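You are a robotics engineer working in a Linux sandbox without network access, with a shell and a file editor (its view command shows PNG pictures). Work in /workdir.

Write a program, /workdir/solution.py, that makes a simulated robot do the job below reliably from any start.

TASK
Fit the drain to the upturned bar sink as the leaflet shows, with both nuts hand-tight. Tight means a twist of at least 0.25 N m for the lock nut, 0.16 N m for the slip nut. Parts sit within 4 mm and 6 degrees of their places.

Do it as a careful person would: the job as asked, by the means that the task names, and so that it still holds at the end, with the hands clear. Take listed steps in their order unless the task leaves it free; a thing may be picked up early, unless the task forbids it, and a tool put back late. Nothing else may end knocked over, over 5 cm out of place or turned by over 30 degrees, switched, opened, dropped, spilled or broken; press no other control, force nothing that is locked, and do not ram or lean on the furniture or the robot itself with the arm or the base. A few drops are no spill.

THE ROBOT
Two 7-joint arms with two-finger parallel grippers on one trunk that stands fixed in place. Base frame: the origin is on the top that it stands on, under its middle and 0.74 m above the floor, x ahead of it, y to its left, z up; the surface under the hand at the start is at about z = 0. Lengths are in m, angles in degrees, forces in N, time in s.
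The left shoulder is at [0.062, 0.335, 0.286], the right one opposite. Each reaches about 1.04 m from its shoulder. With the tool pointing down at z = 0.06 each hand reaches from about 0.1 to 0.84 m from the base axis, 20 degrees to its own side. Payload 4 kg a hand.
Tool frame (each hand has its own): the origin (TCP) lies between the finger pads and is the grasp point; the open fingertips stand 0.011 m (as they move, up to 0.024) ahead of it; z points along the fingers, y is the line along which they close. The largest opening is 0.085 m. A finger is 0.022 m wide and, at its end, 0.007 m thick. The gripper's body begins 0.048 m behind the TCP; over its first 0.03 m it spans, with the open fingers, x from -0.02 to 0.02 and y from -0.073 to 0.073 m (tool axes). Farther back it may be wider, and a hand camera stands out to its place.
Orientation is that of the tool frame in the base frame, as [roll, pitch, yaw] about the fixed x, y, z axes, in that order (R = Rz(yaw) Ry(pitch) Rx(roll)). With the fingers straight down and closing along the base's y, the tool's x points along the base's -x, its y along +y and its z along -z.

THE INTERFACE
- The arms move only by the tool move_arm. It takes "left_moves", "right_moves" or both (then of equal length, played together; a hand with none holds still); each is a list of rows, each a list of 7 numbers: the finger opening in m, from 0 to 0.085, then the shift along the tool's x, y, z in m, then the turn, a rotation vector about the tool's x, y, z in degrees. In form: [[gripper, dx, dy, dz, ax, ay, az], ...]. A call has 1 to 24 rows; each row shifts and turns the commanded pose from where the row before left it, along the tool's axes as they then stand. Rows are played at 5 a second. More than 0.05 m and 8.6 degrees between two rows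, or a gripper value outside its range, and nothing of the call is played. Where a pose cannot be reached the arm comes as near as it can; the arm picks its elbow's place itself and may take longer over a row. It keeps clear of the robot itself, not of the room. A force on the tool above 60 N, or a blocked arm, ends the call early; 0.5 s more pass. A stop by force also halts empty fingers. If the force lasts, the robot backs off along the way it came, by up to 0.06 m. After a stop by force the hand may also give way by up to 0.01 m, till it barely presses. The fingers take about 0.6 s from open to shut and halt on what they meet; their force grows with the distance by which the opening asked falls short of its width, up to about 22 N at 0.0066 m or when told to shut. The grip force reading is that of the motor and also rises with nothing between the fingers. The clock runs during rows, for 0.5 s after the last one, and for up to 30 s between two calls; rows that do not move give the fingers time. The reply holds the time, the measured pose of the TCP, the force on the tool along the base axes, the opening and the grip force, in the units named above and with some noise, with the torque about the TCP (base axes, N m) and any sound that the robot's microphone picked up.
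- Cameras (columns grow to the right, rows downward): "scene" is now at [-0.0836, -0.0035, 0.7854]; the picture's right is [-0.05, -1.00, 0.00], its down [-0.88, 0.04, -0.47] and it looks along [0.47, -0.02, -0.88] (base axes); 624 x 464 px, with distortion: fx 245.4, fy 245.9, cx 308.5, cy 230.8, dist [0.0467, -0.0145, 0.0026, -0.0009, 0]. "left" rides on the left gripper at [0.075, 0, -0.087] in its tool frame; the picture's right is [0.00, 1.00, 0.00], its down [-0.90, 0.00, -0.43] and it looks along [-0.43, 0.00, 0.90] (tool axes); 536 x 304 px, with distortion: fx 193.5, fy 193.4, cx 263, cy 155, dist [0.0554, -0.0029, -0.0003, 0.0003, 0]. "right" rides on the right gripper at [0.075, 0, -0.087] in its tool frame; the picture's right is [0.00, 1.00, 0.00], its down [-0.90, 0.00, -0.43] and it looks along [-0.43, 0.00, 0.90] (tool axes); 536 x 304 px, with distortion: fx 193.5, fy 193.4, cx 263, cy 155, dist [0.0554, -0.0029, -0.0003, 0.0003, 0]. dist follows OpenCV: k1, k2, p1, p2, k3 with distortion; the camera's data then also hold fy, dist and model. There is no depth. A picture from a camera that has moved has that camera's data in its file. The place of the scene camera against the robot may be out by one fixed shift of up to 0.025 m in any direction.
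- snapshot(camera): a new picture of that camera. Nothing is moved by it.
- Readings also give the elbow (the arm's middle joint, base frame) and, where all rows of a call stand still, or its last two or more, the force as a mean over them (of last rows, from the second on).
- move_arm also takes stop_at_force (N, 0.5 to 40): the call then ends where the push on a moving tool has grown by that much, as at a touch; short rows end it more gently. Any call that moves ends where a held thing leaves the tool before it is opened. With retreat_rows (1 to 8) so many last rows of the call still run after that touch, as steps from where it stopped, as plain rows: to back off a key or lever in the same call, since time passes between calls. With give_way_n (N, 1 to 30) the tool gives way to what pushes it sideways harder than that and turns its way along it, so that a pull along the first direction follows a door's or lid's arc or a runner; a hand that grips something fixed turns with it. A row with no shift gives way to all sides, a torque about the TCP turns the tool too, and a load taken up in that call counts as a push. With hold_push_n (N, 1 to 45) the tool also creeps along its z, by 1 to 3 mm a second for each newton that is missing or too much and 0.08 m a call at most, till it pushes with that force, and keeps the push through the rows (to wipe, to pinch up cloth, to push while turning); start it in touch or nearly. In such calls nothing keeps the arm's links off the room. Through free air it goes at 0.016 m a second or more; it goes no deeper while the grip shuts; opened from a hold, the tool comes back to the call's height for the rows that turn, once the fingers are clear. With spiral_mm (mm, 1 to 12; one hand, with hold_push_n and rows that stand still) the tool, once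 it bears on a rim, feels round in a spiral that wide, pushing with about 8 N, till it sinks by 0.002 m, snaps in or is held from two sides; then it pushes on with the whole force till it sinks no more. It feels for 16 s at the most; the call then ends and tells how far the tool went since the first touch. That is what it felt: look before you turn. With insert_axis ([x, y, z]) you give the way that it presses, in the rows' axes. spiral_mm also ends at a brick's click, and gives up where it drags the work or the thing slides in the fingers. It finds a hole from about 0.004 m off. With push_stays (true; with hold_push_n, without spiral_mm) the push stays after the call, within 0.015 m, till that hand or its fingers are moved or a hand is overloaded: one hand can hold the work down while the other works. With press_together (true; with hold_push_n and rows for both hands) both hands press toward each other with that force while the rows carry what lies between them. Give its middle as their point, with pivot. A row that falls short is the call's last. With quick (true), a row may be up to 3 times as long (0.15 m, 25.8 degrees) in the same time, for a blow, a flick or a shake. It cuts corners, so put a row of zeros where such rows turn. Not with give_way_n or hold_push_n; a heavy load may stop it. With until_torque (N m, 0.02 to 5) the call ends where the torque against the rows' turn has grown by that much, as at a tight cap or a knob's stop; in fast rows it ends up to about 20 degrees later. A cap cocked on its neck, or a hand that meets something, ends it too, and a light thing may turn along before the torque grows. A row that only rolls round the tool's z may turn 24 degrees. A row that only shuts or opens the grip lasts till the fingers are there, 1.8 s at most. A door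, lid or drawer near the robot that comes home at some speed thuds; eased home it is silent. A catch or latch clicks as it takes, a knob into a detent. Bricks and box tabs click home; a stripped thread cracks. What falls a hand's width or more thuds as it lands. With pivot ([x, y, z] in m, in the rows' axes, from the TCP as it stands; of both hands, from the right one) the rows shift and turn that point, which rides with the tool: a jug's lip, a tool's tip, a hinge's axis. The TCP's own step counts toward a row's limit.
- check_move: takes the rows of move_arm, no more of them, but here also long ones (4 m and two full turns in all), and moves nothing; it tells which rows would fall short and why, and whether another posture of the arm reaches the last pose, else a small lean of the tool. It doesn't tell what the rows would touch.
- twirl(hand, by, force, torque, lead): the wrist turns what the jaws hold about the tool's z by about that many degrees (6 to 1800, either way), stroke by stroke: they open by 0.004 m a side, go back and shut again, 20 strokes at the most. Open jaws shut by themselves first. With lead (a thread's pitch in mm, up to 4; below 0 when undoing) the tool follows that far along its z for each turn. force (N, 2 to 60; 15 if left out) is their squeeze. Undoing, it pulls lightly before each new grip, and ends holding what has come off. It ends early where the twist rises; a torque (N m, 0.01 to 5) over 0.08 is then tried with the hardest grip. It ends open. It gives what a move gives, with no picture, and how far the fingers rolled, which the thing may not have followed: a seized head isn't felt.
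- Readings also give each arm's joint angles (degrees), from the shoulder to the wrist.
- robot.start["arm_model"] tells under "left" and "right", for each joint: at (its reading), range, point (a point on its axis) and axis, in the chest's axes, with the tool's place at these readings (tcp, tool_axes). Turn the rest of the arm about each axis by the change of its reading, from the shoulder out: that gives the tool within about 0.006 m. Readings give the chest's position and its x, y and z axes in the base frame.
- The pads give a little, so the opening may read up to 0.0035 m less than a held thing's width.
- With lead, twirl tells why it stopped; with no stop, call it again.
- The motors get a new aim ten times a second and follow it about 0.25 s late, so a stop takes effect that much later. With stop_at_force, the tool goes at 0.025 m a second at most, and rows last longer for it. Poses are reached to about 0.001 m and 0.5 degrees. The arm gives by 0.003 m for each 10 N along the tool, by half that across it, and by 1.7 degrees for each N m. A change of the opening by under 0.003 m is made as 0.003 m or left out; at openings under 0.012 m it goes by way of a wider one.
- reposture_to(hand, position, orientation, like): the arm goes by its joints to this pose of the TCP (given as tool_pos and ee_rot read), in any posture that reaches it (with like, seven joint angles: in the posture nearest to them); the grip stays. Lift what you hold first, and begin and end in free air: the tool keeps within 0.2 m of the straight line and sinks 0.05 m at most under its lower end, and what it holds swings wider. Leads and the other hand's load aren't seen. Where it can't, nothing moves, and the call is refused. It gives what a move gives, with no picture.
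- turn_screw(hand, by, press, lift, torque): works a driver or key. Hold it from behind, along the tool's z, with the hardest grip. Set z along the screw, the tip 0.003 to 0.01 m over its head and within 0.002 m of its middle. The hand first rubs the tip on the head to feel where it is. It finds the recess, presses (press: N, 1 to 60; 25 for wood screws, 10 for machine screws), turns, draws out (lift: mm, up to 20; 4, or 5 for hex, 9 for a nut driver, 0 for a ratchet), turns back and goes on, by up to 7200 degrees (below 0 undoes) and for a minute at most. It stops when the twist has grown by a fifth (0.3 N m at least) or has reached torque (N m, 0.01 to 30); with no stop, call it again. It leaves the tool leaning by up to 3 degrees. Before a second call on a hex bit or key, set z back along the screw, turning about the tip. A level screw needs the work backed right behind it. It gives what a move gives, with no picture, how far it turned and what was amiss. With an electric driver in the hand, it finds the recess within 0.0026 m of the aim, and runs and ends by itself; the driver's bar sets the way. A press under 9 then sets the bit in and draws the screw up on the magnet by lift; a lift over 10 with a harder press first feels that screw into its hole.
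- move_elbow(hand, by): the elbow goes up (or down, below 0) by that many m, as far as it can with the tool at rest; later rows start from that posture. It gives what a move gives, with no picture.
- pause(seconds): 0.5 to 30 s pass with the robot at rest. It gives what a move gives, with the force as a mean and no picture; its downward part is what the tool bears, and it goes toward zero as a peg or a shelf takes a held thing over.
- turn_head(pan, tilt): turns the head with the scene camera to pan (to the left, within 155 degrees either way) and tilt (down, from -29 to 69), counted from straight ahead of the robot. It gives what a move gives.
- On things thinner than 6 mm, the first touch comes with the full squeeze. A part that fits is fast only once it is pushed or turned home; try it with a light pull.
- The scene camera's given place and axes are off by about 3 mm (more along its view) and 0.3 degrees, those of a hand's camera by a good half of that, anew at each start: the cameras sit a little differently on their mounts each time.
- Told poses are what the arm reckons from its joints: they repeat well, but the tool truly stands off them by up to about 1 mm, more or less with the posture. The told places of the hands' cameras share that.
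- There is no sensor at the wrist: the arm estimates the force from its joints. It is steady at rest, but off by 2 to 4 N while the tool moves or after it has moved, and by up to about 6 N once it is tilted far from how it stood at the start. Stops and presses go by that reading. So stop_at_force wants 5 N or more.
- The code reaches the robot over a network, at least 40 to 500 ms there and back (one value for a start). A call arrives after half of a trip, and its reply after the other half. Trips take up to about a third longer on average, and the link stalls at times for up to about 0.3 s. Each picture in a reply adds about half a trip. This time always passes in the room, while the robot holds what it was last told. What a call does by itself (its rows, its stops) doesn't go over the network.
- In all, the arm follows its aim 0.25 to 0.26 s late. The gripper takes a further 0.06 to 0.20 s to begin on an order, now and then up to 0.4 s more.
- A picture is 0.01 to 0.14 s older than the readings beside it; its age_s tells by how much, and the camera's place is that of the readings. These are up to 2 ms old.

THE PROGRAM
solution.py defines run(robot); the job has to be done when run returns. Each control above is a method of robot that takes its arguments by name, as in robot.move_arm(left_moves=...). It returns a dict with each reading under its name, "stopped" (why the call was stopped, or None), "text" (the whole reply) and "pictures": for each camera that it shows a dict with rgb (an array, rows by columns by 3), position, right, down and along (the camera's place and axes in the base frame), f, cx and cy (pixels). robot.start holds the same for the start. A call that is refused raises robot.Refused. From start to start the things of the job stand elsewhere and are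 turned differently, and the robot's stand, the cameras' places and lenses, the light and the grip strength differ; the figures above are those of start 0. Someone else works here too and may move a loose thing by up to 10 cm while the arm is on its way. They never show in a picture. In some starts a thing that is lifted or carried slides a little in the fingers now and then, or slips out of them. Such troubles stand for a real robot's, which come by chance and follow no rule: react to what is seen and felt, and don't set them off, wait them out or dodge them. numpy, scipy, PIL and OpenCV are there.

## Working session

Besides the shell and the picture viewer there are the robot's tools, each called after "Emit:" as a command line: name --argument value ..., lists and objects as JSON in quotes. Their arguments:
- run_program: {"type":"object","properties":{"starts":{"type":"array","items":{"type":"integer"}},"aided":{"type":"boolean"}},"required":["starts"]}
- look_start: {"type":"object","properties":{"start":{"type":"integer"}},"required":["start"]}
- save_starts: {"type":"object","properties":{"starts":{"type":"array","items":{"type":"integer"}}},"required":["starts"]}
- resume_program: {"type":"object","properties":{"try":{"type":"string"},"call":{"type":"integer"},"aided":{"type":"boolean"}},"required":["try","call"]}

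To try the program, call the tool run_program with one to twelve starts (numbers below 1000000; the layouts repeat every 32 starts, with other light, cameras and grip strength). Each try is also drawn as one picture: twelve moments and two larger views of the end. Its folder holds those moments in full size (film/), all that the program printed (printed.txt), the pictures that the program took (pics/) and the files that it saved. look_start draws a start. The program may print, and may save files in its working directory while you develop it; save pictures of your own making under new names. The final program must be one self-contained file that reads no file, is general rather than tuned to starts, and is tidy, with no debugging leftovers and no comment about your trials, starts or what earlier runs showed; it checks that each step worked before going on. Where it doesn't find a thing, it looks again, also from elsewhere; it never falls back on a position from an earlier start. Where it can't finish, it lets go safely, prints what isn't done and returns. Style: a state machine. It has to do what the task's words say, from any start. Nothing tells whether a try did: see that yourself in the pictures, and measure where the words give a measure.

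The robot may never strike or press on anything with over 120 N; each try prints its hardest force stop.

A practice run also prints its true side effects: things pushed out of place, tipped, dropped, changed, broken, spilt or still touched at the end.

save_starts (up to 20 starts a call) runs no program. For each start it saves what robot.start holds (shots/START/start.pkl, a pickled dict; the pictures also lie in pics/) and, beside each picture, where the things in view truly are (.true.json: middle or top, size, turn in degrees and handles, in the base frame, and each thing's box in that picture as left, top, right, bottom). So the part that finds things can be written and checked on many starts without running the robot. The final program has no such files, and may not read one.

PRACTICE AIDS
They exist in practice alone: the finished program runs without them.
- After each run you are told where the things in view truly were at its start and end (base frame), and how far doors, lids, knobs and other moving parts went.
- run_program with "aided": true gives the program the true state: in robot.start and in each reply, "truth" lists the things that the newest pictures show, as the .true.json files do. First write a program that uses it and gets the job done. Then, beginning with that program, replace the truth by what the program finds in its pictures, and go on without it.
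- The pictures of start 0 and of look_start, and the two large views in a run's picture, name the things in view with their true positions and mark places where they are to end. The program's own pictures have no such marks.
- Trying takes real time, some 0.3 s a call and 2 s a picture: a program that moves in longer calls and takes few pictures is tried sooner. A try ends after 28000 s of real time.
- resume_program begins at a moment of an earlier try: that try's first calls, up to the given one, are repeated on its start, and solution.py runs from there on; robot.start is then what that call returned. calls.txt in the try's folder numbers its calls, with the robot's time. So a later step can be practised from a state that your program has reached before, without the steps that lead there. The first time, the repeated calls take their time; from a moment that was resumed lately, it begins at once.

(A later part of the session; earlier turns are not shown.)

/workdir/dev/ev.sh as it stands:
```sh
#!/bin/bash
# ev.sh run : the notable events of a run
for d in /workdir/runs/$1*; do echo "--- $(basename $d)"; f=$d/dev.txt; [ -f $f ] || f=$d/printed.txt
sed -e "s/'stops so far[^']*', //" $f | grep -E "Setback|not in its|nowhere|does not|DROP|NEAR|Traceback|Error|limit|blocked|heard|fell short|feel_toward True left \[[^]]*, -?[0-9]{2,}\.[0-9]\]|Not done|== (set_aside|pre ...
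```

Emit:
run_program --starts '[108,5,7,9,18,19,23,26]' --aided true

```text
start 108: the program ran to its end; ended at 1602 s after 837 calls; force stops 0; side effects: none; picture: runs/100_start108/film.png
truly, at the start (base frame, m): rubber gasket middle [0.197, 0.367, 0.02], turned -71.0 degrees; friction ring middle [0.242, 0.239, 0.019], turned -71.0 degrees; lock shell middle [0.321, -0.311, 0.021], turned 180.0 degrees; tailpiece washer middle [0.277, -0.428, 0.006], turned -65.0 degrees; flanged tailpiece middle [0.409, -0.435, 0.038], turned -175.0 degrees; lock nut middle [0.195, -0.313, 0.005], turned -111.0 degrees; slip nut middle [0.267, -0.544, 0.008], turned 149.0 degrees; bar sink middle [0.36, -0.03, 0.097], turned -90.0 degrees; sink clip carton middle [0.68, -0.51, 0.04], turned -97.0 degrees
truly, at the end (base frame, m): rubber gasket middle [0.358, -0.031, 0.129], turned -74.0 degrees; friction ring middle [0.359, -0.031, 0.131], turned -59.0 degrees; lock shell middle [0.358, -0.032, 0.153], turned 173.0 degrees; flanged tailpiece middle [0.358, -0.032, 0.233], turned 178.0 degrees; lock nut middle [0.358, -0.032, 0.178], turned -127.0 degrees; slip nut middle [0.358, -0.032, 0.193], turned 160.0 degrees; seal rest middle [0.214, 0.312, 0.009], turned -70.0 degrees; drain leaflet middle [0.606, 0.364, 0.133], turned -74.0 degrees
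Setback: the rubber gasket slipped out of the jaws.
Setback: the rubber gasket slipped out of the jaws.
Setback: the jaws did not close on the rubber gasket.
Setback: the jaws did not close on the rubber gasket.
Setback: the tailpiece washer slipped out of the jaws.
Setback: the slip nut slipped out of the jaws.
Setback: the slip nut slipped out of the jaws.
The slip nut is not in its place.
The slip nut is not in its place.
The slip nut is not in its place.
The drain is fitted and both nuts are tight.

start 5: the program ran to its end; ended at 946 s after 492 calls; force stops 0; side effects: none; picture: runs/100_start5/film.png
truly, at the start (base frame, m): rubber gasket middle [0.148, 0.147, 0.02], turned -73.0 degrees; friction ring middle [0.189, 0.017, 0.019], turned -73.0 degrees; lock shell middle [0.396, -0.507, 0.021], turned -4.0 degrees; tailpiece washer middle [0.284, -0.437, 0.006], turned -130.0 degrees; flanged tailpiece middle [0.499, -0.572, 0.038], turned -150.0 degrees; lock nut middle [0.353, -0.626, 0.005], turned -29.0 degrees; slip nut middle [0.163, -0.617, 0.008], turned 100.0 degrees; drain leaflet middle [0.561, 0.157, 0.133], turned -94.0 degrees; bar sink middle [0.36, -0.23, 0.097], turned -90.0 degrees
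truly, at the end (base frame, m): rubber gasket middle [0.359, -0.23, 0.129], turned -75.0 degrees; friction ring middle [0.36, -0.23, 0.131], turned 5.0 degrees; lock shell middle [0.36, -0.231, 0.153], turned 9.0 degrees; flanged tailpiece middle [0.36, -0.231, 0.233], turned -152.0 degrees; lock nut middle [0.36, -0.231, 0.178], turned -55.0 degrees; slip nut middle [0.36, -0.231, 0.193], turned -19.0 degrees; drain leaflet middle [0.561, 0.157, 0.133], turned -94.0 degrees
Setback: the rubber gasket slipped out of the jaws.
Setback: the tailpiece washer slipped out of the jaws.
Setback: the slip nut slipped out of the jaws.
The drain is fitted and both nuts are tight.

start 7: the program ran to its end; ended at 4403 s after 2006 calls; force stops 0; side effects: none; picture: runs/100_start7/film.png
truly, at the start (base frame, m): rubber gasket middle [0.611, -0.431, 0.02], turned 137.0 degrees; friction ring middle [0.511, -0.339, 0.019], turned 137.0 degrees; lock shell middle [0.302, 0.1, 0.021], turned 107.0 degrees; tailpiece washer middle [-0.087, 0.061, 0.006], turned -74.0 degrees; flanged tailpiece middle [0.078, -0.126, 0.038], turned 55.0 degrees; lock nut middle [0.003, 0.108, 0.005], turned -31.0 degrees; slip nut middle [0.131, -0.016, 0.008], turned 176.0 degrees; bar sink middle [0.29, -0.233, 0.097], turned 135.0 degrees
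truly, at the end (base frame, m): rubber gasket middle [0.29, -0.236, 0.129], turned 134.0 degrees; friction ring middle [0.292, -0.236, 0.131], turned 133.0 degrees; lock shell middle [0.291, -0.236, 0.153], turned -85.0 degrees; flanged tailpiece middle [0.291, -0.237, 0.233], turned 178.0 degrees; lock nut middle [0.291, -0.236, 0.178], turned -55.0 degrees; slip nut middle [0.291, -0.236, 0.193], turned -121.0 degrees; drain leaflet middle [0.477, -0.632, 0.133], turned 127.0 degrees
Setback: the right arm was stopped: stopped in row 2 (right hand): the arm was blocked (up
The slip nut is not in its place.
The slip nut is not in its place.
Setback: the jaws did not close on the slip nut.
Setback: the right hand has no way to where it is needed.
The slip nut is nowhere to be seen.
The slip nut is not in its place.
Setback: the jaws did not close on the slip nut.
The slip nut is not in its place.
The slip nut is not in its place.
The tailpiece is not in its place.
Setback: the right arm was stopped: stopped in row 6 (right hand): the arm was blocked; th
Setback: the jaws did not close on the slip nut.
The drain is fitted and both nuts are tight.

start 9: the program ran to its end; ended at 914 s after 576 calls; force stops 0; side effects: none; picture: runs/100_start9/film.png
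truly, at the start (base frame, m): rubber gasket middle [0.65, -0.42, 0.02], turned 161.0 degrees; friction ring middle [0.522, -0.376, 0.019], turned 161.0 degrees; lock shell middle [0.151, 0.013, 0.021], turned -124.0 degrees; tailpiece washer middle [0.097, 0.197, 0.006], turned -56.0 degrees; flanged tailpiece middle [0.007, -0.173, 0.038], turned 94.0 degrees; lock nut middle [0.094, -0.123, 0.005], turned 9.0 degrees; slip nut middle [0.247, 0.125, 0.008], turned 51.0 degrees; bar sink middle [0.29, -0.233, 0.097], turned 135.0 degrees
truly, at the end (base frame, m): rubber gasket middle [0.288, -0.233, 0.129], turned 170.0 degrees; friction ring middle [0.29, -0.234, 0.131], turned 174.0 degrees; lock shell middle [0.289, -0.233, 0.153], turned -126.0 degrees; tailpiece washer middle [0.29, -0.234, 0.196], turned -65.0 degrees; flanged tailpiece middle [0.29, -0.234, 0.233], turned 153.0 degrees; lock nut middle [0.289, -0.233, 0.178], turned -14.0 degrees; slip nut middle [0.289, -0.233, 0.193], turned 36.0 degrees; drain leaflet middle [0.442, -0.629, 0.133], turned 138.0 degrees
Setback: the friction ring slipped out of the jaws.
The friction ring is not in its place.
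Setback: the tailpiece washer slipped out of the jaws.
Setback: the slip nut slipped out of the jaws.
The drain is fitted and both nuts are tight.

start 18: the program ran to its end; ended at 1213 s after 584 calls; force stops 0; side effects: none; picture: runs/100_start18/film.png
truly, at the start (base frame, m): rubber gasket middle [0.284, 0.325, 0.02], turned -87.0 degrees; friction ring middle [0.292, 0.19, 0.019], turned -87.0 degrees; lock shell middle [0.414, -0.328, 0.021], turned -82.0 degrees; tailpiece washer middle [0.288, -0.332, 0.006], turned -10.0 degrees; flanged tailpiece middle [0.303, -0.531, 0.038], turned 90.0 degrees; lock nut middle [0.449, -0.473, 0.005], turned -36.0 degrees; slip nut middle [0.085, -0.194, 0.008], turned -93.0 degrees; bar sink middle [0.31, -0.08, 0.097], turned -90.0 degrees
truly, at the end (base frame, m): rubber gasket middle [0.306, -0.079, 0.129], turned -86.0 degrees; friction ring middle [0.306, -0.078, 0.131], turned -83.0 degrees; lock shell middle [0.307, -0.079, 0.153], turned -84.0 degrees; flanged tailpiece middle [0.307, -0.079, 0.233], turned -158.0 degrees; lock nut middle [0.307, -0.079, 0.178], turned -55.0 degrees; slip nut middle [0.307, -0.079, 0.193], turned -87.0 degrees; drain leaflet middle [0.543, 0.304, 0.133], turned -94.0 degrees; seal rest middle [0.288, 0.258, 0.009], turned -87.0 degrees
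Setback: the rubber gasket slipped out of the jaws.
Setback: the tailpiece washer slipped out of the jaws.
Setback: the tailpiece slipped out of the jaws.
The tailpiece is not in its place.
The drain is fitted and both nuts are tight.

start 19: the program ran to its end; ended at 1268 s after 706 calls; force stops 0; side effects: none; picture: runs/100_start19/film.png
truly, at the start (base frame, m): rubber gasket middle [0.295, 0.375, 0.02], turned -121.0 degrees; friction ring middle [0.224, 0.259, 0.019], turned -121.0 degrees; lock shell middle [0.369, -0.324, 0.021], turned -126.0 degrees; tailpiece washer middle [0.197, -0.455, 0.006], turned -95.0 degrees; flanged tailpiece middle [0.556, -0.377, 0.038], turned 98.0 degrees; lock nut middle [0.127, -0.188, 0.005], turned -142.0 degrees; slip nut middle [0.24, -0.34, 0.008], turned -74.0 degrees; bar sink middle [0.36, -0.03, 0.097], turned -90.0 degrees; sink clip carton middle [0.68, -0.51, 0.04], turned -97.0 degrees
truly, at the end (base frame, m): rubber gasket middle [0.358, -0.033, 0.129], turned -134.0 degrees; friction ring middle [0.358, -0.033, 0.131], turned -126.0 degrees; lock shell middle [0.359, -0.032, 0.153], turned -129.0 degrees; flanged tailpiece middle [0.358, -0.032, 0.233], turned 129.0 degrees; lock nut middle [0.359, -0.032, 0.178], turned 43.0 degrees; slip nut middle [0.359, -0.032, 0.193], turned -16.0 degrees; seal rest middle [0.26, 0.317, 0.009], turned -121.0 degrees; drain leaflet middle [0.6, 0.376, 0.133], turned -102.0 degrees
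Setback: the lock nut slipped out of the jaws.
The lock nut is not in its place.
Setback: the lock nut slipped out of the jaws.
The lock nut is not in its place.
Setback: the tailpiece washer slipped out of the jaws.
The tailpiece washer is not in its place.
Setback: the tailpiece slipped out of the jaws.
The tailpiece is not in its place.
The drain is fitted and both nuts are tight.

start 23: the program ran to its end; ended at 1053 s after 644 calls; force stops 0; side effects: none; picture: runs/100_start23/film.png
truly, at the start (base frame, m): rubber gasket middle [0.202, 0.356, 0.02], turned -58.0 degrees; friction ring middle [0.274, 0.241, 0.019], turned -58.0 degrees; lock shell middle [0.255, -0.339, 0.021], turned 170.0 degrees; tailpiece washer middle [0.429, -0.34, 0.006], turned 9.0 degrees; flanged tailpiece middle [0.264, -0.481, 0.038], turned -13.0 degrees; lock nut middle [0.634, -0.208, 0.005], turned 20.0 degrees; slip nut middle [0.371, -0.489, 0.008], turned 62.0 degrees; bar sink middle [0.36, -0.03, 0.097], turned -90.0 degrees; sink clip carton middle [0.68, -0.51, 0.04], turned -97.0 degrees
truly, at the end (base frame, m): rubber gasket middle [0.36, -0.031, 0.129], turned -88.0 degrees; friction ring middle [0.36, -0.031, 0.131], turned -52.0 degrees; lock shell middle [0.36, -0.031, 0.153], turned 165.0 degrees; flanged tailpiece middle [0.36, -0.032, 0.233], turned -24.0 degrees; lock nut middle [0.36, -0.031, 0.178], turned 28.0 degrees; slip nut middle [0.36, -0.031, 0.193], turned -24.0 degrees; drain leaflet middle [0.476, 0.368, 0.133], turned -91.0 degrees; seal rest middle [0.238, 0.299, 0.009], turned -58.0 degrees
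Setback: the rubber gasket slipped out of the jaws.
Setback: the friction ring slipped out of the jaws.
Setback: the tailpiece washer slipped out of the jaws.
Setback: the tailpiece slipped out of the jaws.
Setback: the slip nut slipped out of the jaws.
Setback: the left hand has no way to where it is needed.
The drain is fitted and both nuts are tight.

start 26: the program ran to its end; ended at 1362 s after 706 calls; force stops 0; side effects: none; picture: runs/100_start26/film.png
truly, at the start (base frame, m): rubber gasket middle [0.255, 0.373, 0.02], turned -98.0 degrees; friction ring middle [0.236, 0.238, 0.019], turned -98.0 degrees; lock shell middle [0.319, -0.303, 0.021], turned -64.0 degrees; tailpiece washer middle [0.203, -0.415, 0.006], turned -81.0 degrees; flanged tailpiece middle [0.125, -0.24, 0.038], turned 65.0 degrees; lock nut middle [0.555, -0.257, 0.005], turned 168.0 degrees; slip nut middle [0.393, -0.482, 0.008], turned -133.0 degrees; bar sink middle [0.36, -0.03, 0.097], turned -90.0 degrees; sink clip carton middle [0.68, -0.51, 0.04], turned -97.0 degrees
truly, at the end (base frame, m): rubber gasket middle [0.36, -0.03, 0.129], turned -96.0 degrees; friction ring middle [0.361, -0.028, 0.131], turned -98.0 degrees; lock shell middle [0.36, -0.029, 0.153], turned -68.0 degrees; flanged tailpiece middle [0.359, -0.029, 0.233], turned -171.0 degrees; lock nut middle [0.36, -0.029, 0.178], turned 149.0 degrees; slip nut middle [0.36, -0.029, 0.193], turned -161.0 degrees; drain leaflet middle [0.471, 0.384, 0.133], turned -89.0 degrees; seal rest middle [0.246, 0.306, 0.009], turned -98.0 degrees
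Setback: the lock shell slipped out of the jaws.
The lock shell is not in its place.
Setback: the tailpiece washer slipped out of the jaws.
Setback: the tailpiece washer slipped out of the jaws.
Setback: the tailpiece slipped out of the jaws.
The tailpiece is not in its place.
The drain is fitted and both nuts are tight.
```

```bash
cd /workdir; W=230 N=70 dev/ev.sh 100_start7; grep -h -E "leant|hardest" runs/100_*/dev.txt | sed -e "s/'stops so far[^']*', //" | cut -c1-260 | head -20; grep -c NEAR runs/100*/dev.txt
```

```text
--- 100_start7
   ## DROP lock shell from [ 0.337 -0.104  0.258]
Setback: the lock shell slipped out of the jaws.
== set_aside [lock shell] call 143 t=267
Setback: the lock shell slipped out of the jaws.
== set_aside [lock shell] call 165 t=303
Setback: the lock shell slipped out of the jaws.
== set_aside [lock shell] call 187 t=350
Setback: the lock shell slipped out of the jaws.
Setback: the lock shell slipped out of the jaws.
== set_aside [lock shell] call 275 t=526
     >> 439 move_arm ['heard: thud']
   ## DROP tailpiece washer from [-0.086  0.06   0.203]
Setback: the tailpiece washer slipped out of the jaws.
    526 left feel_toward True left [-1.1, 0.4, -10.0] F [-0.5, -0.3, -0.9] foot 0.2010
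     >> 585 move_arm ['heard: thud']
   ## DROP slip nut from [ 0.218 -0.207  0.314]
Setback: the slip nut slipped out of the jaws.
     >> 601 move_arm ['the right upper arm leant on something, up to 24 N', 'stopped in row 2 (right hand): the arm was blocked (upper arm on something outside); the commanded pose is now']
Setback: the right arm was stopped: stopped in row 2 (right hand): the arm was blocked (upper arm on something outside); the commanded pose is now the measured one.
The slip nut is not in its place.
The slip nut is not in its place.
Setback: the jaws did not close on the slip nut.
Setback: the right hand has no way to where it is needed.
The slip nut is nowhere to be seen.
The slip nut is not in its place.
Setback: the jaws did not close on the slip nut.
The slip nut is not in its place.
== set_aside [slip nut] call 1304 t=2438
    1309 left feel_toward True left [-0.3, -0.6, -15.8] F [1.3, -0.6, -1.0] foot 0.0168
The slip nut is not in its place.
The tailpiece is not in its place.
   ## NEAR 1489 right find {'drain leaflet': (np.float64(0.012), [0.262, -0.448, 0.175])}
   ## NEAR 1490 right find {'drain leaflet': (np.float64(0.012), [0.262, -0.448, 0.175])}
   ## NEAR 1493 right find {'drain leaflet': (np.float64(0.017), [0.262, -0.448, 0.211])}
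     >> 1557 move_arm ['the right forearm leant on something, up to 31 N', 'hardest press of base, trunk or arm so far: 37 N', 'stopped in row 6 (right hand): the arm was blocked; the commanded pose is now the measured one']
Setback: the right arm was stopped: stopped in row 6 (right hand): the arm was blocked; the commanded pose is now the measured one.
   ## NEAR 1644 right find {'drain leaflet': (np.float64(0.013), [0.262, -0.448, 0.175])}
   ## NEAR 1645 right find {'drain leaflet': (np.float64(0.013), [0.262, -0.448, 0.175])}
   ## NEAR 1648 right find {'drain leaflet': (np.float64(0.01), [0.269, -0.432, 0.212])}
Setback: the jaws did not close on the slip nut.
     >> 601 move_arm ['the right upper arm leant on something, up to 24 N', 'stopped in row 2 (right hand): the arm was blocked (upper arm on something outside); the commanded pose is now']
     >> 603 move_arm ['the right upper arm leant on something, up to 5 N', 'stops so far: 1']
     >> 605 move_arm ['the right upper arm leant on something, up to 38 N', 'hardest press of base, trunk or arm so far: 37 N', 'stops so far: 1']
     >> 606 move_arm ['hardest press of base, trunk or arm so far: 37 N', 'stops so far: 1']
     >> 607 move_arm ['hardest press of base, trunk or arm so far: 37 N', 'stops so far: 1']
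     >> 610 move_arm ['hardest press of base, trunk or arm so far: 37 N', 'stops so far: 1']
     >> 611 move_arm ['hardest press of base, trunk or arm so far: 37 N', 'stops so far: 1']
     >> 614 move_arm ['hardest press of base, trunk or arm so far: 37 N', 'stops so far: 1']
     >> 615 move_arm ['hardest press of base, trunk or arm so far: 37 N', 'stops so far: 1']
     >> 616 reposture_to ['hardest press of base, trunk or arm so far: 37 N', 'stops so far: 1']
     >> 617 reposture_to ['hardest press of base, trunk or arm so far: 37 N', 'stops so far: 1']
     >> 618 move_arm ['hardest press of base, trunk or arm so far: 37 N', 'stops so far: 1']
     >> 620 move_arm ['hardest press of base, trunk or arm so far: 37 N', 'stops so far: 1']
     >> 621 move_arm ['hardest press of base, trunk or arm so far: 37 N', 'stops so far: 1']
     >> 622 move_arm ['hardest press of base, trunk or arm so far: 37 N', 'stops so far: 1']
     >> 624 move_arm ['hardest press of base, trunk or arm so far: 37 N', 'stops so far: 1']
     >> 625 move_arm ['hardest press of base, trunk or arm so far: 37 N', 'stops so far: 1']
     >> 626 move_arm ['hardest press of base, trunk or arm so far: 37 N', 'stops so far: 1']
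     >> 627 move_arm ['hardest press of base, trunk or arm so far: 37 N', 'stops so far: 1']
     >> 629 move_arm ['hardest press of base, trunk or arm so far: 37 N', 'stops so far: 1']
runs/100_start108/dev.txt:0
runs/100_start18/dev.txt:0
runs/100_start19/dev.txt:2
runs/100_start23/dev.txt:1
runs/100_start26/dev.txt:0
runs/100_start5/dev.txt:0
runs/100_start7/dev.txt:6
runs/100_start9/dev.txt:0
```

```bash
cd /workdir && cat dev/build.sh && wc -l src/*.py && W=230 N=70 dev/ev.sh 100_start7 | head -120
```

```text
#!/bin/bash
# build.sh final | dev [extra files]
cd /workdir
if [ "$1" = final ]; then cat src/[a-z]_*.py > solution.py; else shift; cat src/[a-z]_*.py dev/z_dev.py "$@" > solution.py; fi
python3 -c "import ast;ast.parse(open('solution.py').read())" && wc -l solution.py
   129 src/a_geom.py
   216 src/b_things.py
   243 src/c_vision.py
   158 src/d_room.py
   390 src/e_arm.py
   291 src/f_eyes.py
   717 src/g_job.py
  2144 total
--- 100_start7
   ## DROP lock shell from [ 0.337 -0.104  0.258]
Setback: the lock shell slipped out of the jaws.
== set_aside [lock shell] call 143 t=267
Setback: the lock shell slipped out of the jaws.
== set_aside [lock shell] call 165 t=303
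Setback: the lock shell slipped out of the jaws.
== set_aside [lock shell] call 187 t=350
Setback: the lock shell slipped out of the jaws.
Setback: the lock shell slipped out of the jaws.
== set_aside [lock shell] call 275 t=526
     >> 439 move_arm ['heard: thud']
   ## DROP tailpiece washer from [-0.086  0.06   0.203]
Setback: the tailpiece washer slipped out of the jaws.
    526 left feel_toward True left [-1.1, 0.4, -10.0] F [-0.5, -0.3, -0.9] foot 0.2010
     >> 585 move_arm ['heard: thud']
   ## DROP slip nut from [ 0.218 -0.207  0.314]
Setback: the slip nut slipped out of the jaws.
     >> 601 move_arm ['the right upper arm leant on something, up to 24 N', 'stopped in row 2 (right hand): the arm was blocked (upper arm on something outside); the commanded pose is now']
Setback: the right arm was stopped: stopped in row 2 (right hand): the arm was blocked (upper arm on something outside); the commanded pose is now the measured one.
The slip nut is not in its place.
The slip nut is not in its place.
Setback: the jaws did not close on the slip nut.
Setback: the right hand has no way to where it is needed.
The slip nut is nowhere to be seen.
The slip nut is not in its place.
Setback: the jaws did not close on the slip nut.
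The slip nut is not in its place.
== set_aside [slip nut] call 1304 t=2438
    1309 left feel_toward True left [-0.3, -0.6, -15.8] F [1.3, -0.6, -1.0] foot 0.0168
The slip nut is not in its place.
The tailpiece is not in its place.
   ## NEAR 1489 right find {'drain leaflet': (np.float64(0.012), [0.262, -0.448, 0.175])}
   ## NEAR 1490 right find {'drain leaflet': (np.float64(0.012), [0.262, -0.448, 0.175])}
   ## NEAR 1493 right find {'drain leaflet': (np.float64(0.017), [0.262, -0.448, 0.211])}
     >> 1557 move_arm ['the right forearm leant on something, up to 31 N', 'hardest press of base, trunk or arm so far: 37 N', 'stopped in row 6 (right hand): the arm was blocked; the commanded pose is now the measured one']
Setback: the right arm was stopped: stopped in row 6 (right hand): the arm was blocked; the commanded pose is now the measured one.
   ## NEAR 1644 right find {'drain leaflet': (np.float64(0.013), [0.262, -0.448, 0.175])}
   ## NEAR 1645 right find {'drain leaflet': (np.float64(0.013), [0.262, -0.448, 0.175])}
   ## NEAR 1648 right find {'drain leaflet': (np.float64(0.01), [0.269, -0.432, 0.212])}
Setback: the jaws did not close on the slip nut.
```

```bash
cd /workdir && dev/build.sh final && cp solution.py dev/final_v2.py && ls && ls runs 2>/dev/null | tail -5; cat dev/ev.sh dev/show.sh
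```

```text
2144 solution.py
dev
pics
runs
shots
solution.py
src
start0
100_start23
100_start26
100_start5
100_start7
100_start9
#!/bin/bash
# ev.sh run : the notable events of a run
for d in /workdir/runs/$1*; do echo "--- $(basename $d)"; f=$d/dev.txt; [ -f $f ] || f=$d/printed.txt
sed -e "s/'stops so far[^']*', //" $f | grep -E "Setback|not in its|nowhere|does not|DROP|NEAR|Traceback|Error|limit|blocked|heard|fell short|feel_toward True left \[[^]]*, -?[0-9]{2,}\.[0-9]\]|Not done|== (set_aside|press_ring)" | grep -v "heard: thud', 'stopped" | cut -c1-${W:-140} | head -${N:-30}; done
#!/bin/bash
# show.sh run [from-line-pattern]
grep -v -E "\['stops so far[^']*'\]" /workdir/runs/$1*/dev.txt | sed -e "s/'stops so far[^']*', //" | awk '/>> check/{c++; if(c>2) next} !/>> check/{c=0} {print}' | cut -c1-${W:-170}
```

```bash
cd /workdir && cat src/d_room.py src/e_arm.py
```

```text
# ---------------------------------------------------------------------------- the room

def rod(start, end, radius):
    """A cylinder, as foot, axis, length and radius, that covers both ends."""
    axis = unit(end - start)
    return start - radius * axis, axis, length(end - start) + 2 * radius, radius


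def cylinders(part, pose):
    """Cylinders that together cover a part."""
    found = []
    for (r0, z0, _), (r1, z1, _) in zip(part.profile, part.profile[1:]):
        pieces = 0 if z1 <= z0 else 1 if r0 == r1 else 3
        for k in range(pieces):
            radius = max(r0 + (r1 - r0) * k / pieces, part.width / 2)
            found.append((pose.outward((z0 + (z1 - z0) * k / pieces) * UP), pose.axis,
                          (z1 - z0) / pieces, radius))
    return found


def cylinder_gap(points, foot, axis, extent, radius):
    offset = points - foot
    along = offset @ axis
    aside = np.sqrt(np.maximum(np.sum(offset * offset, axis=-1) - along ** 2, 0))
    return np.hypot(np.maximum(aside - radius, 0), np.maximum(np.maximum(-along, along - extent), 0))


def excess(value, scale):
    return (np.maximum(value, 0) / scale) ** 2


def patches(cells):
    """For each cell that is set, the number of cells in its patch."""
    labels = ndimage.label(cells, np.ones((3, 3)))[0]
    return np.bincount(labels.ravel())[labels] * cells


class Room:
    """What is known to stand where, and where the pictures have shown free space."""
    CELL = 0.0125
    CORNER = np.array([-0.5, -1.0])
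    LEVELS = np.array([0.0, 0.04, 0.09, 0.14, 0.20, 0.30])
    LOW_LEVELS = 2      # on these, shadows and the seal rest leave many cells unknown
    SINKAGE = 0.004     # fingertips may come this much nearer to what a part lies on

    def __init__(self, shoulders, pan):
        self.shoulders, self.pan = shoulders, pan
        self.sink = None
        self.fitted = {}        # part on the outlet: height of its foot
        self.loose = {}         # other part: its pose
        self.last_seen = {}     # part: where to begin looking for it
        self.lifted = set()     # parts that may have fallen onto the sink
        self.cells = np.pad(np.dstack(np.mgrid[:128, :160]) * self.CELL + self.CORNER,
                            ((0, 0), (0, 0), (0, 1)))
        self.free = np.zeros((len(self.LEVELS) - 1, 128, 160), bool)
        self.bounds = self.leeway = None

    def on_outlet(self, z):
        return Pose(np.array([*self.sink.p[:2], z]), np.eye(3))

    def stack(self, without=None):
        return [(part, self.on_outlet(z)) for part, z in {OUTLET: SINK_TOP, **self.fitted}.items()
                if part is not without]

    def stack_top(self):
        return max(pose.p[2] + part.height for part, pose in self.stack())

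    def on_drain(self, part, pose):
        """Whether a loose part is round the outlet or on it."""
        return length((pose.outward(part.height / 2 * UP) - self.sink.p)[:2]) < 0.02 + part.radius

    def beside_sink(self, points):
        """How far points lie outside the bowl's wall; negative within it."""
        half = np.interp(points[..., 2], (0, SINK_TOP), SINK_HALF)[..., None]
        over = np.abs(self.sink.inward(points)[..., :2]) - half + 0.04
        return length(np.maximum(over, 0)) - 0.04

    def ground(self, point):
        """The level of the sink, its rim or the table below a point."""
        beside = self.beside_sink(point)
        return SINK_TOP if beside < 0 < point[2] - 0.1 else RIM_TOP if beside < RIM_WIDTH else 0.0

    def depth_within(self, points, without=None):
        """How deep points would be within the sink or the drain; the drain's mouth is open."""
        z, stack = points[:, 2], self.stack(without)
        girth = np.max([part.radius_at(z - pose.p[2]) for part, pose in stack], axis=0)
        in_drain = np.minimum(girth - length((points - self.sink.p)[:, :2]),
                              max(pose.p[2] + part.height for part, pose in stack) - 0.008 - z)
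        return np.maximum(in_drain, np.minimum(-self.beside_sink(points), SINK_TOP - z))

    def behind_sink(self, points, eye):
        rays = eye - points
        return np.any([(self.beside_sink(points + rays * ((z - points[:, 2:]) / rays[:, 2:])) < 0)
                       & (points[:, 2] < z - 0.01) for z in (0.04, 0.08, SINK_TOP)], axis=0)

    def screens(self, part):
        """The things that may hide a part, or be mistaken for it."""
        return self.stack(without=part) + [(other, pose) for other, pose in self.loose.items()
                                           if other is not part and other in (SHELL, TAILPIECE)]

    def trunk(self):
        ahead = heading(self.pan)
        return [(np.zeros(3), UP, 0.09, 0.052),
                rod(0.045 * ahead + 0.1 * UP, -0.085 * ahead + 0.1 * UP, 0.028),
                rod(0.1 * UP, -0.17 * ahead + 0.78 * UP, 0.024)]

    def gaps(self, points, without=None, extra=()):
        """The distances of points from the sink and from each other solid thing."""
        solids = [self.trunk(), [c for item in self.stack(without) for c in cylinders(*item)]]
        solids += [[(shoulder * [1, 1, 0], UP, 0.34, 0.048)] for shoulder in self.shoulders]
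        solids += [cylinders(part, pose) for part, pose in self.loose.items() if part is not without]
        solids += [list(extra)] if extra else []
        above = points[..., 2] - SINK_TOP + self.SINKAGE
        return np.array([np.hypot(np.maximum(self.beside_sink(points), 0), np.maximum(above, 0))]
                        + [np.min([cylinder_gap(points, *c) for c in solid], axis=0)
                           for solid in solids])

    def note(self, picture):
        """Whatever lies between a camera and bare table is free, and so is the air above it."""
        for level, z in enumerate(self.LEVELS[:-1]):
            uv = picture.pixels(self.cells + z * UP)
            self.free[level:] |= picture.at(picture.bare(strict=z < 0.08), uv)
        areas = patches(ndimage.binary_opening(self.free[0], np.ones((3, 3))))
        table = self.cells[areas > 0.2 * areas.max()]
        around = [shoulder + circle(0.15, 0) for shoulder in self.shoulders]
        self.bounds = ConvexHull(np.vstack([table] + around)[:, :2]).equations
        known = self.beside_sink(self.cells) < 0.035
        for place, radius in ([(s, 0.07) for s in self.shoulders] + [(np.zeros(3), 0.12)]
                              + [(pose.p, part.radius + 0.025) for part, pose in self.loose.items()]):
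            known |= length((self.cells - place)[..., :2]) < radius
        known |= self.inside(self.cells) < 0
        unknown = ~(self.free | known)
        for level in range(self.LOW_LEVELS, len(unknown)):      # a tall thing hides more than a speck
            unknown[level] = patches(unknown[level]) > 8
        self.leeway = np.array([ndimage.distance_transform_edt(~cells) * self.CELL for cells in unknown])

    def inside(self, points):
        """How far points lie within the table's edge, beyond which there may be a wall."""
        return -np.max(points[..., :2] @ self.bounds[:, :2].T + self.bounds[:, 2], axis=-1)

    def clearings(self, near, shoulder):
        """Spots of bare table with room all round and in easy reach of a shoulder, nearest first."""
        roomy = ndimage.distance_transform_edt(self.free[0]) * self.CELL > 0.075
        spots = self.cells[::3, ::3][roomy[::3, ::3]]
        spots = spots[(self.gaps(spots).min(axis=0) > 0.09) & (self.inside(spots) > 0.12)
                      & (np.abs(length((spots - shoulder)[:, :2]) - 0.43) < 0.2)]
        return spots[np.argsort(length(spots - near))]

    def unknown(self, points, radii):
        """On each level, how near each set of balls comes to what is not known to be free."""
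        cell = np.clip(np.round((points[..., :2] - self.CORNER) / self.CELL).astype(int), 0,
                       np.array(self.free.shape[1:]) - 1)
        level = np.searchsorted(self.LEVELS[1:], points[..., 2] - radii)
        gaps = np.array([np.where(level == k, leeway[cell[..., 0], cell[..., 1]] - radii, 1.0).min(axis=-1)
                         for k, leeway in enumerate(self.leeway)])
        return np.vstack([gaps[:self.LOW_LEVELS].clip(min=0), gaps[self.LOW_LEVELS:]])


# ---------------------------------------------------------------------------- the arms

UPPER_ARM, FOREARM, WRIST = 0.421, 0.314, 0.3095
# Balls that cover the hand behind its palm, with its camera: x, y, z and radius.
HAND_BALLS = np.array([(0.083, -0.01, -0.10, 0.026), (0.083, 0.01, -0.10, 0.026),
                       (0.06, -0.025, -0.16, 0.03), (0.06, 0.025, -0.16, 0.03),
                       (-0.035, 0, -0.103, 0.028), (0, 0, -0.11, 0.04), (0, 0, -0.16, 0.045),
                       (0, 0, -0.21, 0.045), (0, 0, -0.26, 0.045), (0, 0, -0.31, 0.05)])
SNUG, ROOMY = 0.003, 0.018      # least gap to other things at a grasp, and on the way
STANDOFF = 0.075                # from the last look at a part to the grasp


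def backed(pose, by):
    return pose.moved(-by * pose.axis)


class Setback(Exception):
    """A step did not work; the job has to look how things stand and try again."""


class NoWay(Setback):
    """A hand cannot get to where it is needed. Nothing was moved."""


class Link:
    """The robot's controls and its latest readings."""

    def __init__(self, robot):
        self.robot = robot
        self.readings = robot.start

    def call(self, control, **arguments):
        try:
            reply = getattr(self.robot, control)(**arguments)
        except self.robot.Refused as refusal:
            raise Setback(f"{control} was refused: {refusal}") from refusal
        if "left_tool_pos" in reply:
            self.readings = reply
        return reply


class Arm:
    def __init__(self, link, name):
        self.link, self.name = link, name
        self.sense = 1 if name == "right" else -1       # of the first and the last joint
        start = link.readings
        self.shoulder = np.add(start["chest position"], start["arm_model"][name]["point"][1])
        self.shoulder[:2] = start["arm_model"][name]["point"][0][:2]
        self.room = self.other = None
        self.aim = self.pose            # the commanded pose, which the rows build on
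        self.jaws = WIDEST
        self.mount = np.zeros(6)
        self.calibrated = False
        self.load = self.held = None    # the part in the jaws, and its pose in the tool frame
        self.gripped = 0.0              # the opening at which the jaws closed on it
        self.mishaps = []               # poses at which the arm was stopped, or was making for then

    def reading(self, name):
        return self.link.readings[f"{self.name}_{name}"]

    @property
    def pose(self):
        axes = Rotation.from_euler("xyz", self.reading("ee_rot"), degrees=True).as_matrix()
        return Pose(np.array(self.reading("tool_pos"), float), axes)

    @property
    def opening(self):
        return self.reading("opening")

    @property
    def joints(self):
        return np.array(self.reading("joint angles"), float)

    @property
    def slant(self):
        """The lean of the tool at which the held part stands upright."""
        return np.degrees(np.arctan2(self.held.axis[0], -self.held.axis[2]))

    def picture(self):
        data = self.link.call("snapshot", camera=self.name)["pictures"][self.name]
        return Picture(data, self.mount, self.pose, self.opening)

    def links(self):
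        """Cylinders that cover this arm as it stands."""
        pose, elbow = self.pose, np.array(self.reading("elbow"))
        wrist = pose.p - WRIST * pose.axis
        return [rod(self.shoulder, elbow, 0.05), rod(elbow, wrist, 0.05),
                rod(wrist, pose.outward([0.03, 0, -0.06]), 0.075)]

    # ---- planning

    def elbows(self, wrists):
        """Where the elbow is for each place of the wrist, when it is kept high."""
        reach = wrists - self.shoulder
        span = length(reach)
        cosine = (UPPER_ARM ** 2 + span ** 2 - FOREARM ** 2) / (2 * UPPER_ARM * span)
        rise = (np.arcsin(reach[..., 2] / span) + np.arccos(np.clip(cosine, -1, 1)))[..., None]
        return self.shoulder + UPPER_ARM * (np.cos(rise) * unit(reach * [1, 1, 0]) + np.sin(rise) * UP)

    def postures(self, poses):
        """The joint angles for each tool pose, with the elbow high and the wrist bent forward."""
        p, R = np.array([pose.p for pose in poses]), np.array([pose.R for pose in poses])
        wrist = p - WRIST * R[:, :, 2]
        elbow, out = self.elbows(wrist), unit((wrist - self.shoulder) * [1, 1, 0])
        upper, fore, side = unit(elbow - self.shoulder), unit(wrist - elbow), np.cross(UP, out)
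        tool = np.stack([np.cross(side, fore), side, fore], axis=1) @ R * [-1, -1, 1]
        roll, twist = bearing(tool[:, :, 2].T), bearing((tool[:, 2] * [-1, 1, 1]).T)
        lift, drop = (bearing([v[:, 2], np.sum(v * out, axis=1)]) for v in (upper, fore))
        return np.column_stack([self.sense * bearing(out.T), lift, 0 * lift, (drop - lift) % 360,
                                -self.sense * roll, angle_between(tool[:, :, 2], UP), -self.sense * twist])

    def balls(self, poses, opening=None):
        """Middles and radii of balls that cover the hand, its load and the forearm at each pose."""
        corners = gripper_blocks(self.jaws_width() if opening is None else opening)
        if self.load:
            corners += [self.held.outward(circle(r, z)) for r, z, _ in self.load.profile[1::2]]
        balls = np.vstack([np.pad(np.vstack(corners), ((0, 0), (0, 1))), HAND_BALLS])
        p, R = np.array([pose.p for pose in poses]), np.array([pose.R for pose in poses])
        wrist = p - WRIST * R[:, :, 2]
        elbow = self.elbows(wrist)
        points = np.concatenate([p[:, None] + np.einsum("nij,kj->nki", R, balls[:, :3]),
                                 np.stack([elbow, (elbow + wrist) / 2], axis=1)], axis=1)
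        return points, np.append(balls[:, 3], [0.05, 0.05])

    def closes_in(self, poses):
        """Whether a path comes close to the other arm, and closer than at its start."""
        points, radii = self.balls([self.aim] + poses)
        gaps = np.min([cylinder_gap(points, *link) - radii for link in self.other.links()], axis=(0, 2))
        return gaps.min() < min(gaps[0] - 0.005, SNUG)

    def overshoots(self, poses):
        """Whether a path takes the hand to the table's edge, and farther out than at its ends."""
        points, radii = self.balls(poses)
        within = np.min((self.room.inside(points) - radii)[:, :-2], axis=1)
        return within.min() < min(within[0], within[-1], 0.015) - 0.01

    def burden(self, poses, margin, opening=None, without=None, alone=False, passing=False):
        """A cost for each tool pose: infinite out of reach or within margin of something.

        The part named by without is no obstacle; with alone, the other arm will make way.
        The arm must also keep out of all that is not known to be free, except low down at a grasp."""
        ends = np.array([pose.outward([0 * UP, -WRIST * UP]) for pose in poses])
        span = length(ends[:, 1] - self.shoulder)
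        around, *_, roll, bend, twist = np.abs(self.postures(poses).T)
        # Near a joint's limit, or with a straight wrist, the arm would swing its elbow aside.
        strain = (excess(0.30 - span, 0.025) + excess(span - 0.65, 0.04) + excess(bend - 95, 12)
                  + excess(35 - bend, 7) + excess(roll - 100, 15) + excess(twist - 135, 10)
                  + excess(twist - 80, 35) * (not passing))

        points, radii = self.balls(poses, opening)
        other = [(self.other.shoulder, UP, 0.3, 0.05)] if alone else self.other.links()
        gaps = np.min(self.room.gaps(points, without, other) - radii, axis=-1)
        over_table = np.min(points[..., 2] - radii, axis=1) + Room.SINKAGE
        to_edge = np.min(self.room.inside(points) - radii, axis=1)
        to_unknown = self.room.unknown(points, radii)
        doubt = excess(0.04 - to_edge, 0.02) + excess(0.035 - to_unknown, 0.02).sum(axis=0)

        cost = strain + excess(0.03 - gaps, 0.012).sum(axis=0) + doubt * (5 if passing else 1)
        for mishap in self.mishaps:
            cost += 20 * np.all(length(ends - mishap.outward([0 * UP, -WRIST * UP])) < 0.08, axis=1)
        fits = ((span > 0.258) & (span < 0.718) & (around < 165) & (bend < 113) & ((twist < 170) | passing)
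                & (gaps.min(axis=0) > margin) & (over_table > margin)
                & (to_unknown.min(axis=0) > margin - 0.008))
        return np.where(fits, cost, np.inf)

    def jaws_width(self):
        return self.opening if self.load else self.jaws

    def polar(self, pose):
        """A pose as the wrist's bearing and distance from the shoulder, height, twist and lean."""
        reach = pose.p - WRIST * attitude(pose.yaw, pose.lean)[:, 2] - self.shoulder
        return np.array([bearing(reach), length(reach[:2]), pose.p[2],
                         wrap(pose.yaw - bearing(reach)), pose.lean])

    def from_polar(self, around, out, z, twist, lean):
        R = attitude(around + twist, lean)
        p = self.shoulder + out * heading(around) + WRIST * R[:, 2]
        return Pose(np.array([p[0], p[1], z]), R)

    def sweep(self, first, last, lowest):
        """Poses between two polar poses. Those out of reach sink, but not below lowest."""
        swing = min(7, 3 / max(first[1], last[1]))
        count = 1 + int(np.max(np.abs(last - first) / (swing, 0.03, 0.04, 15, 10)))
        steps = np.linspace(first, last, count + 1)[1:]
        _, out, z, _, lean = steps.T
        ceiling = (self.shoulder[2] + np.sqrt(np.maximum(0.7 ** 2 - out ** 2, 0))
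                   - WRIST * np.cos(np.radians(lean)))
        steps[:, 2] = np.minimum(z, np.maximum(ceiling, lowest))
        return [self.from_polar(*step) for step in steps]

    def routes(self, origin, goal):
        """Ways to the goal from here or nearby, best first: up, round the shoulder, and down."""
        first, last = self.polar(origin), self.polar(goal)
        wound = self.sense * self.joints[6]
        first[3] = wound + wrap(first[3] - wound)
        high = max(first[2], last[2], 0.37)
        found = []
        for start, end, out in itertools.product(
                {min(first[2] + rise, high) for rise in (0, 0.05, 0.11, 0.2, 1)},
                {min(last[2] + rise, high) for rise in (0, 0.08, 1)}, (None, 0.19, 0.3, 0.42, 0.5)):
            if out and min(start, end) < high:
                continue
            stops = [np.array([*first[:2], start, *first[3:]]), np.array([*last[:2], end, *last[3:]])]
            if out:
                stops[1:1] = [np.array([stop[0], out, high, stop[3], 0]) for stop in stops]
            up = self.sweep(first, stops[0], first[2]) if start > first[2] else []
            across = [pose for a, b in zip(stops, stops[1:])
                      for pose in self.sweep(a, b, min(first[2], last[2]))]
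            route = up + across + (self.sweep(stops[-1], last, last[2]) if end > last[2] else [])
            if self.overshoots([origin] + route):
                continue
            cost = self.crossing_cost(route[:-1], (origin, goal))
            if min(pose.p[2] for pose in across) > high - 0.001 and not (out or self.closes_in(route)):
                cost = min(cost, 1000)      # above everything on the table: the last resort
            travel = sum(length(b.p - a.p) for a, b in zip([origin] + route, route))
            found.append((cost + 2 * travel, route[:-1] + [goal]))
        return [route for cost, route in sorted(found, key=rating) if np.isfinite(cost)]

    def detours(self, goal):
        """Ways to the goal that begin with a step aside, to get out of a narrow place."""
        steps = [[self.aim.moved(share * step) for share in (0.3, 0.6, 1)]
                 for step in np.vstack([circle(0.05, 0.08), circle(0.08, 0.18)])]
        costs = [self.burden(step, SNUG, passing=True).sum() for step in steps]
        return [steps[k] + route for k in np.argsort(costs) if np.isfinite(costs[k])
                for route in self.routes(steps[k][-1], goal)[:1]]

    def crossing_cost(self, poses, ends):
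        """The cost of passing these poses; straight above the ends a snug gap will do."""
        if not poses:
            return 0.0
        at_ends = [min(length((pose.p - end.p)[:2]) + end.apart(pose)[1] / 200 for end in ends) < 0.02
                   for pose in poses]
        cost = self.burden(poses, np.where(at_ends, -0.001, ROOMY), passing=True)
        cost = np.where(at_ends & np.isfinite(cost), 0, cost)
        return cost.max() / 2 + cost.sum() / 5

    # ---- moving

    def rows(self, poses):
        steps = [b.seen_from(a) for a, b in zip([self.aim] + poses, poses)]
        return [[float(v) for v in (self.jaws, *step.p,
                                    *Rotation.from_matrix(step.R).as_rotvec(degrees=True))]
                for step in steps]

    def can_follow(self, poses):
        poses = poses[::-1][::-(-len(poses) // 24)][::-1]
        try:
            reply = self.link.call("check_move", **{f"{self.name}_moves": self.rows(poses)})
        except Setback:
            return False
        return "would fall short" not in reply["text"]

    def follow(self, poses, step=0.035, swing=8.0, **guards):
        """Play a path. Gives why it was stopped, if it was."""
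        aims = []
        for a, b in zip([self.aim] + poses, poses):
            count = int(np.max(np.divide(a.apart(b), (step, swing)))) + 1
            aims += [a.toward(b, (k + 1) / count) for k in range(count)]
        for k in range(0, len(aims), 24):
            batch = aims[k:k + 24]
            reply = self.link.call("move_arm", **{f"{self.name}_moves": self.rows(batch)}, **guards)
            far, angle = self.pose.apart(batch[-1])
            self.aim = self.pose if reply["stopped"] or far > 0.002 or angle > 1.5 else batch[-1]
            self.check_hold(reply)
            if reply["stopped"] or far > 0.012 or angle > 6:
                return reply["stopped"] or "the arm fell short"
        return None

    def go(self, poses, **pace):
        stopped = self.follow(poses, **pace)
        if stopped:
            self.mishaps += [self.pose, poses[-1]]
            raise Setback(f"the {self.name} arm was stopped: {stopped}")

    def settle(self, goal):
        """Go straight to a nearby pose and take out what is left of the error."""
        self.go([goal, goal], step=0.015, swing=5)
        far, angle = self.pose.apart(goal)
        if far > 0.0008 or angle > 0.8:
            self.aim = self.pose
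            self.go([goal, goal])

    def route_to(self, goal, then=()):
        """A route that the arm can follow, and the poses after it; None if there is none."""
        routes = self.routes(self.aim, goal) or self.detours(goal)
        return next((route for route in routes[:3] if self.can_follow(route + list(then))), None)

    def travel(self, goals, onward=lambda goal: (), opening=None):
        """Go to the first of these poses that can be got to, and be gone on from."""
        self.jaws = opening or self.jaws
        for goal in goals:
            route = self.route_to(goal, onward(goal))
            if route:
                rolls = np.abs(wrap(np.diff(self.postures([self.aim] + route)[:, 4])))
                legs = np.cumsum(np.maximum(rolls / 45, 1 / 9)).astype(int)
                for leg in np.unique(legs):
                    self.go([route[k] for k in np.flatnonzero(legs == leg)],
                            step=0.03 if self.load else 0.045)
                    self.straighten()
                self.go([goal])
                return goal
        raise NoWay(f"the {self.name} hand has no way to where it is needed")

    def straighten(self):
        """Bring a strayed elbow back up, so that the arm stands as it was planned.

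        A wrist that is bent backward comes right by itself, unless the forearm has rolled over."""
        start, planned = self.joints, self.postures([self.aim])[0]
        strayed = abs(start[2]) > 20 if start[5] > 0 else abs(start[4]) > 90
        if not strayed or abs(planned[6] - start[6]) > 270:
            return
        for like in np.linspace(start, planned, int(np.abs(planned - start).max() // 35) + 2)[1:]:
            try:
                reply = self.link.call(
                    "reposture_to", hand=self.name, position=self.aim.p.tolist(), like=like.tolist(),
                    orientation=Rotation.from_matrix(self.aim.R).as_euler("xyz", degrees=True).tolist())
            except Setback:
                return
            if reply["stopped"]:
                self.aim = self.pose
            self.check_hold(reply)

    def feel_toward(self, goal, force=8.0, step=0.005):
        """Go slowly toward a pose. Tells whether something was touched on the way."""
        stopped = self.follow([goal], step=step, stop_at_force=force)
        if stopped and "force" not in stopped:
            raise Setback(f"the {self.name} arm was stopped: {stopped}")
        return bool(stopped)

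    def rise(self, by):
        self.go([self.aim.moved(max(by, 0) * UP)], step=0.02)

    def withdraw(self):
        """Leave a low spot: upward, or backward if the robot's own body is above."""
        if self.can_follow([self.aim.moved(z * UP) for z in (0.03, 0.07, 0.12)]):
            self.rise(0.04)
        else:
            self.go([self.aim.moved(0.005 * UP), backed(self.aim, STANDOFF)], step=0.02)

    def set_jaws(self, opening):
        self.jaws = min(opening, WIDEST)
        self.follow([self.aim])

    def grasp(self, part, pose):
        """Shut the jaws on a part that has this pose."""
        self.set_jaws(0.0)
        if not -0.004 < self.opening - span(part, pose) < 0.0025:
            raise Setback(f"the jaws did not close on the {part.name}")
        held = pose.seen_from(self.pose)
        middle = held.outward(part.height / 2 * UP)
        middle[1] = np.sign(middle[1]) * WALL if pinched(part, pose) else 0.0
        axis = unit(held.axis * [1, 0, 1])
        self.held = Pose(middle - part.height / 2 * axis, frame_along(axis))
        self.load, self.gripped = part, self.opening
        self.room.lifted.add(part)

    def release(self, opening):
        self.load = None
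        self.set_jaws(opening)

    def twirl(self, by, torque):
        """Screw a nut on from above. Gives how far the fingers rolled and if the twist rose."""
        before = self.joints[6]
        reply = self.link.call("twirl", hand=self.name, by=by, torque=torque, lead=1000 * PITCH)
        self.aim, self.jaws = self.pose, max(self.opening, 0.072)
        wound = self.sense * (self.joints[6] - before)
        self.go([Pose(self.aim.p, self.aim.R @ turn(share * wound * UP)) for share in (0.3, 0.6, 1)])
        if reply["stopped"] and "twist" not in reply["stopped"]:
            raise Setback(f"the nut could not be turned: {reply['stopped']}")
        return reply["fingers rolled"], bool(reply["stopped"])

    def stroke(self, arc, width, torque):
        """Shut the jaws and swing along an arc. Gives the angle swung and if the twist rose."""
        self.set_jaws(0.0)
        if abs(self.opening - width) > 0.008:
            raise Setback("the jaws did not close on the nut")
        stopped = self.follow(arc[1:], until_torque=torque)
        if stopped and "torque" not in stopped and "twist" not in stopped:
            raise Setback(f"the nut could not be turned: {stopped}")
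        if abs(self.opening - width) > 0.008:
            raise Setback("the jaws slid off the nut")
        return abs(wrap(self.pose.yaw - arc[0].yaw)), bool(stopped)

    def check_hold(self, reply):
        if self.load and ("left the tool" in (reply["stopped"] or "") or self.opening < 0.5 * self.gripped):
            part, self.load = self.load, None
            self.room.last_seen[part] = self.pose.outward(self.held.p)
            raise Setback(f"the {part.name} slipped out of the jaws")
```

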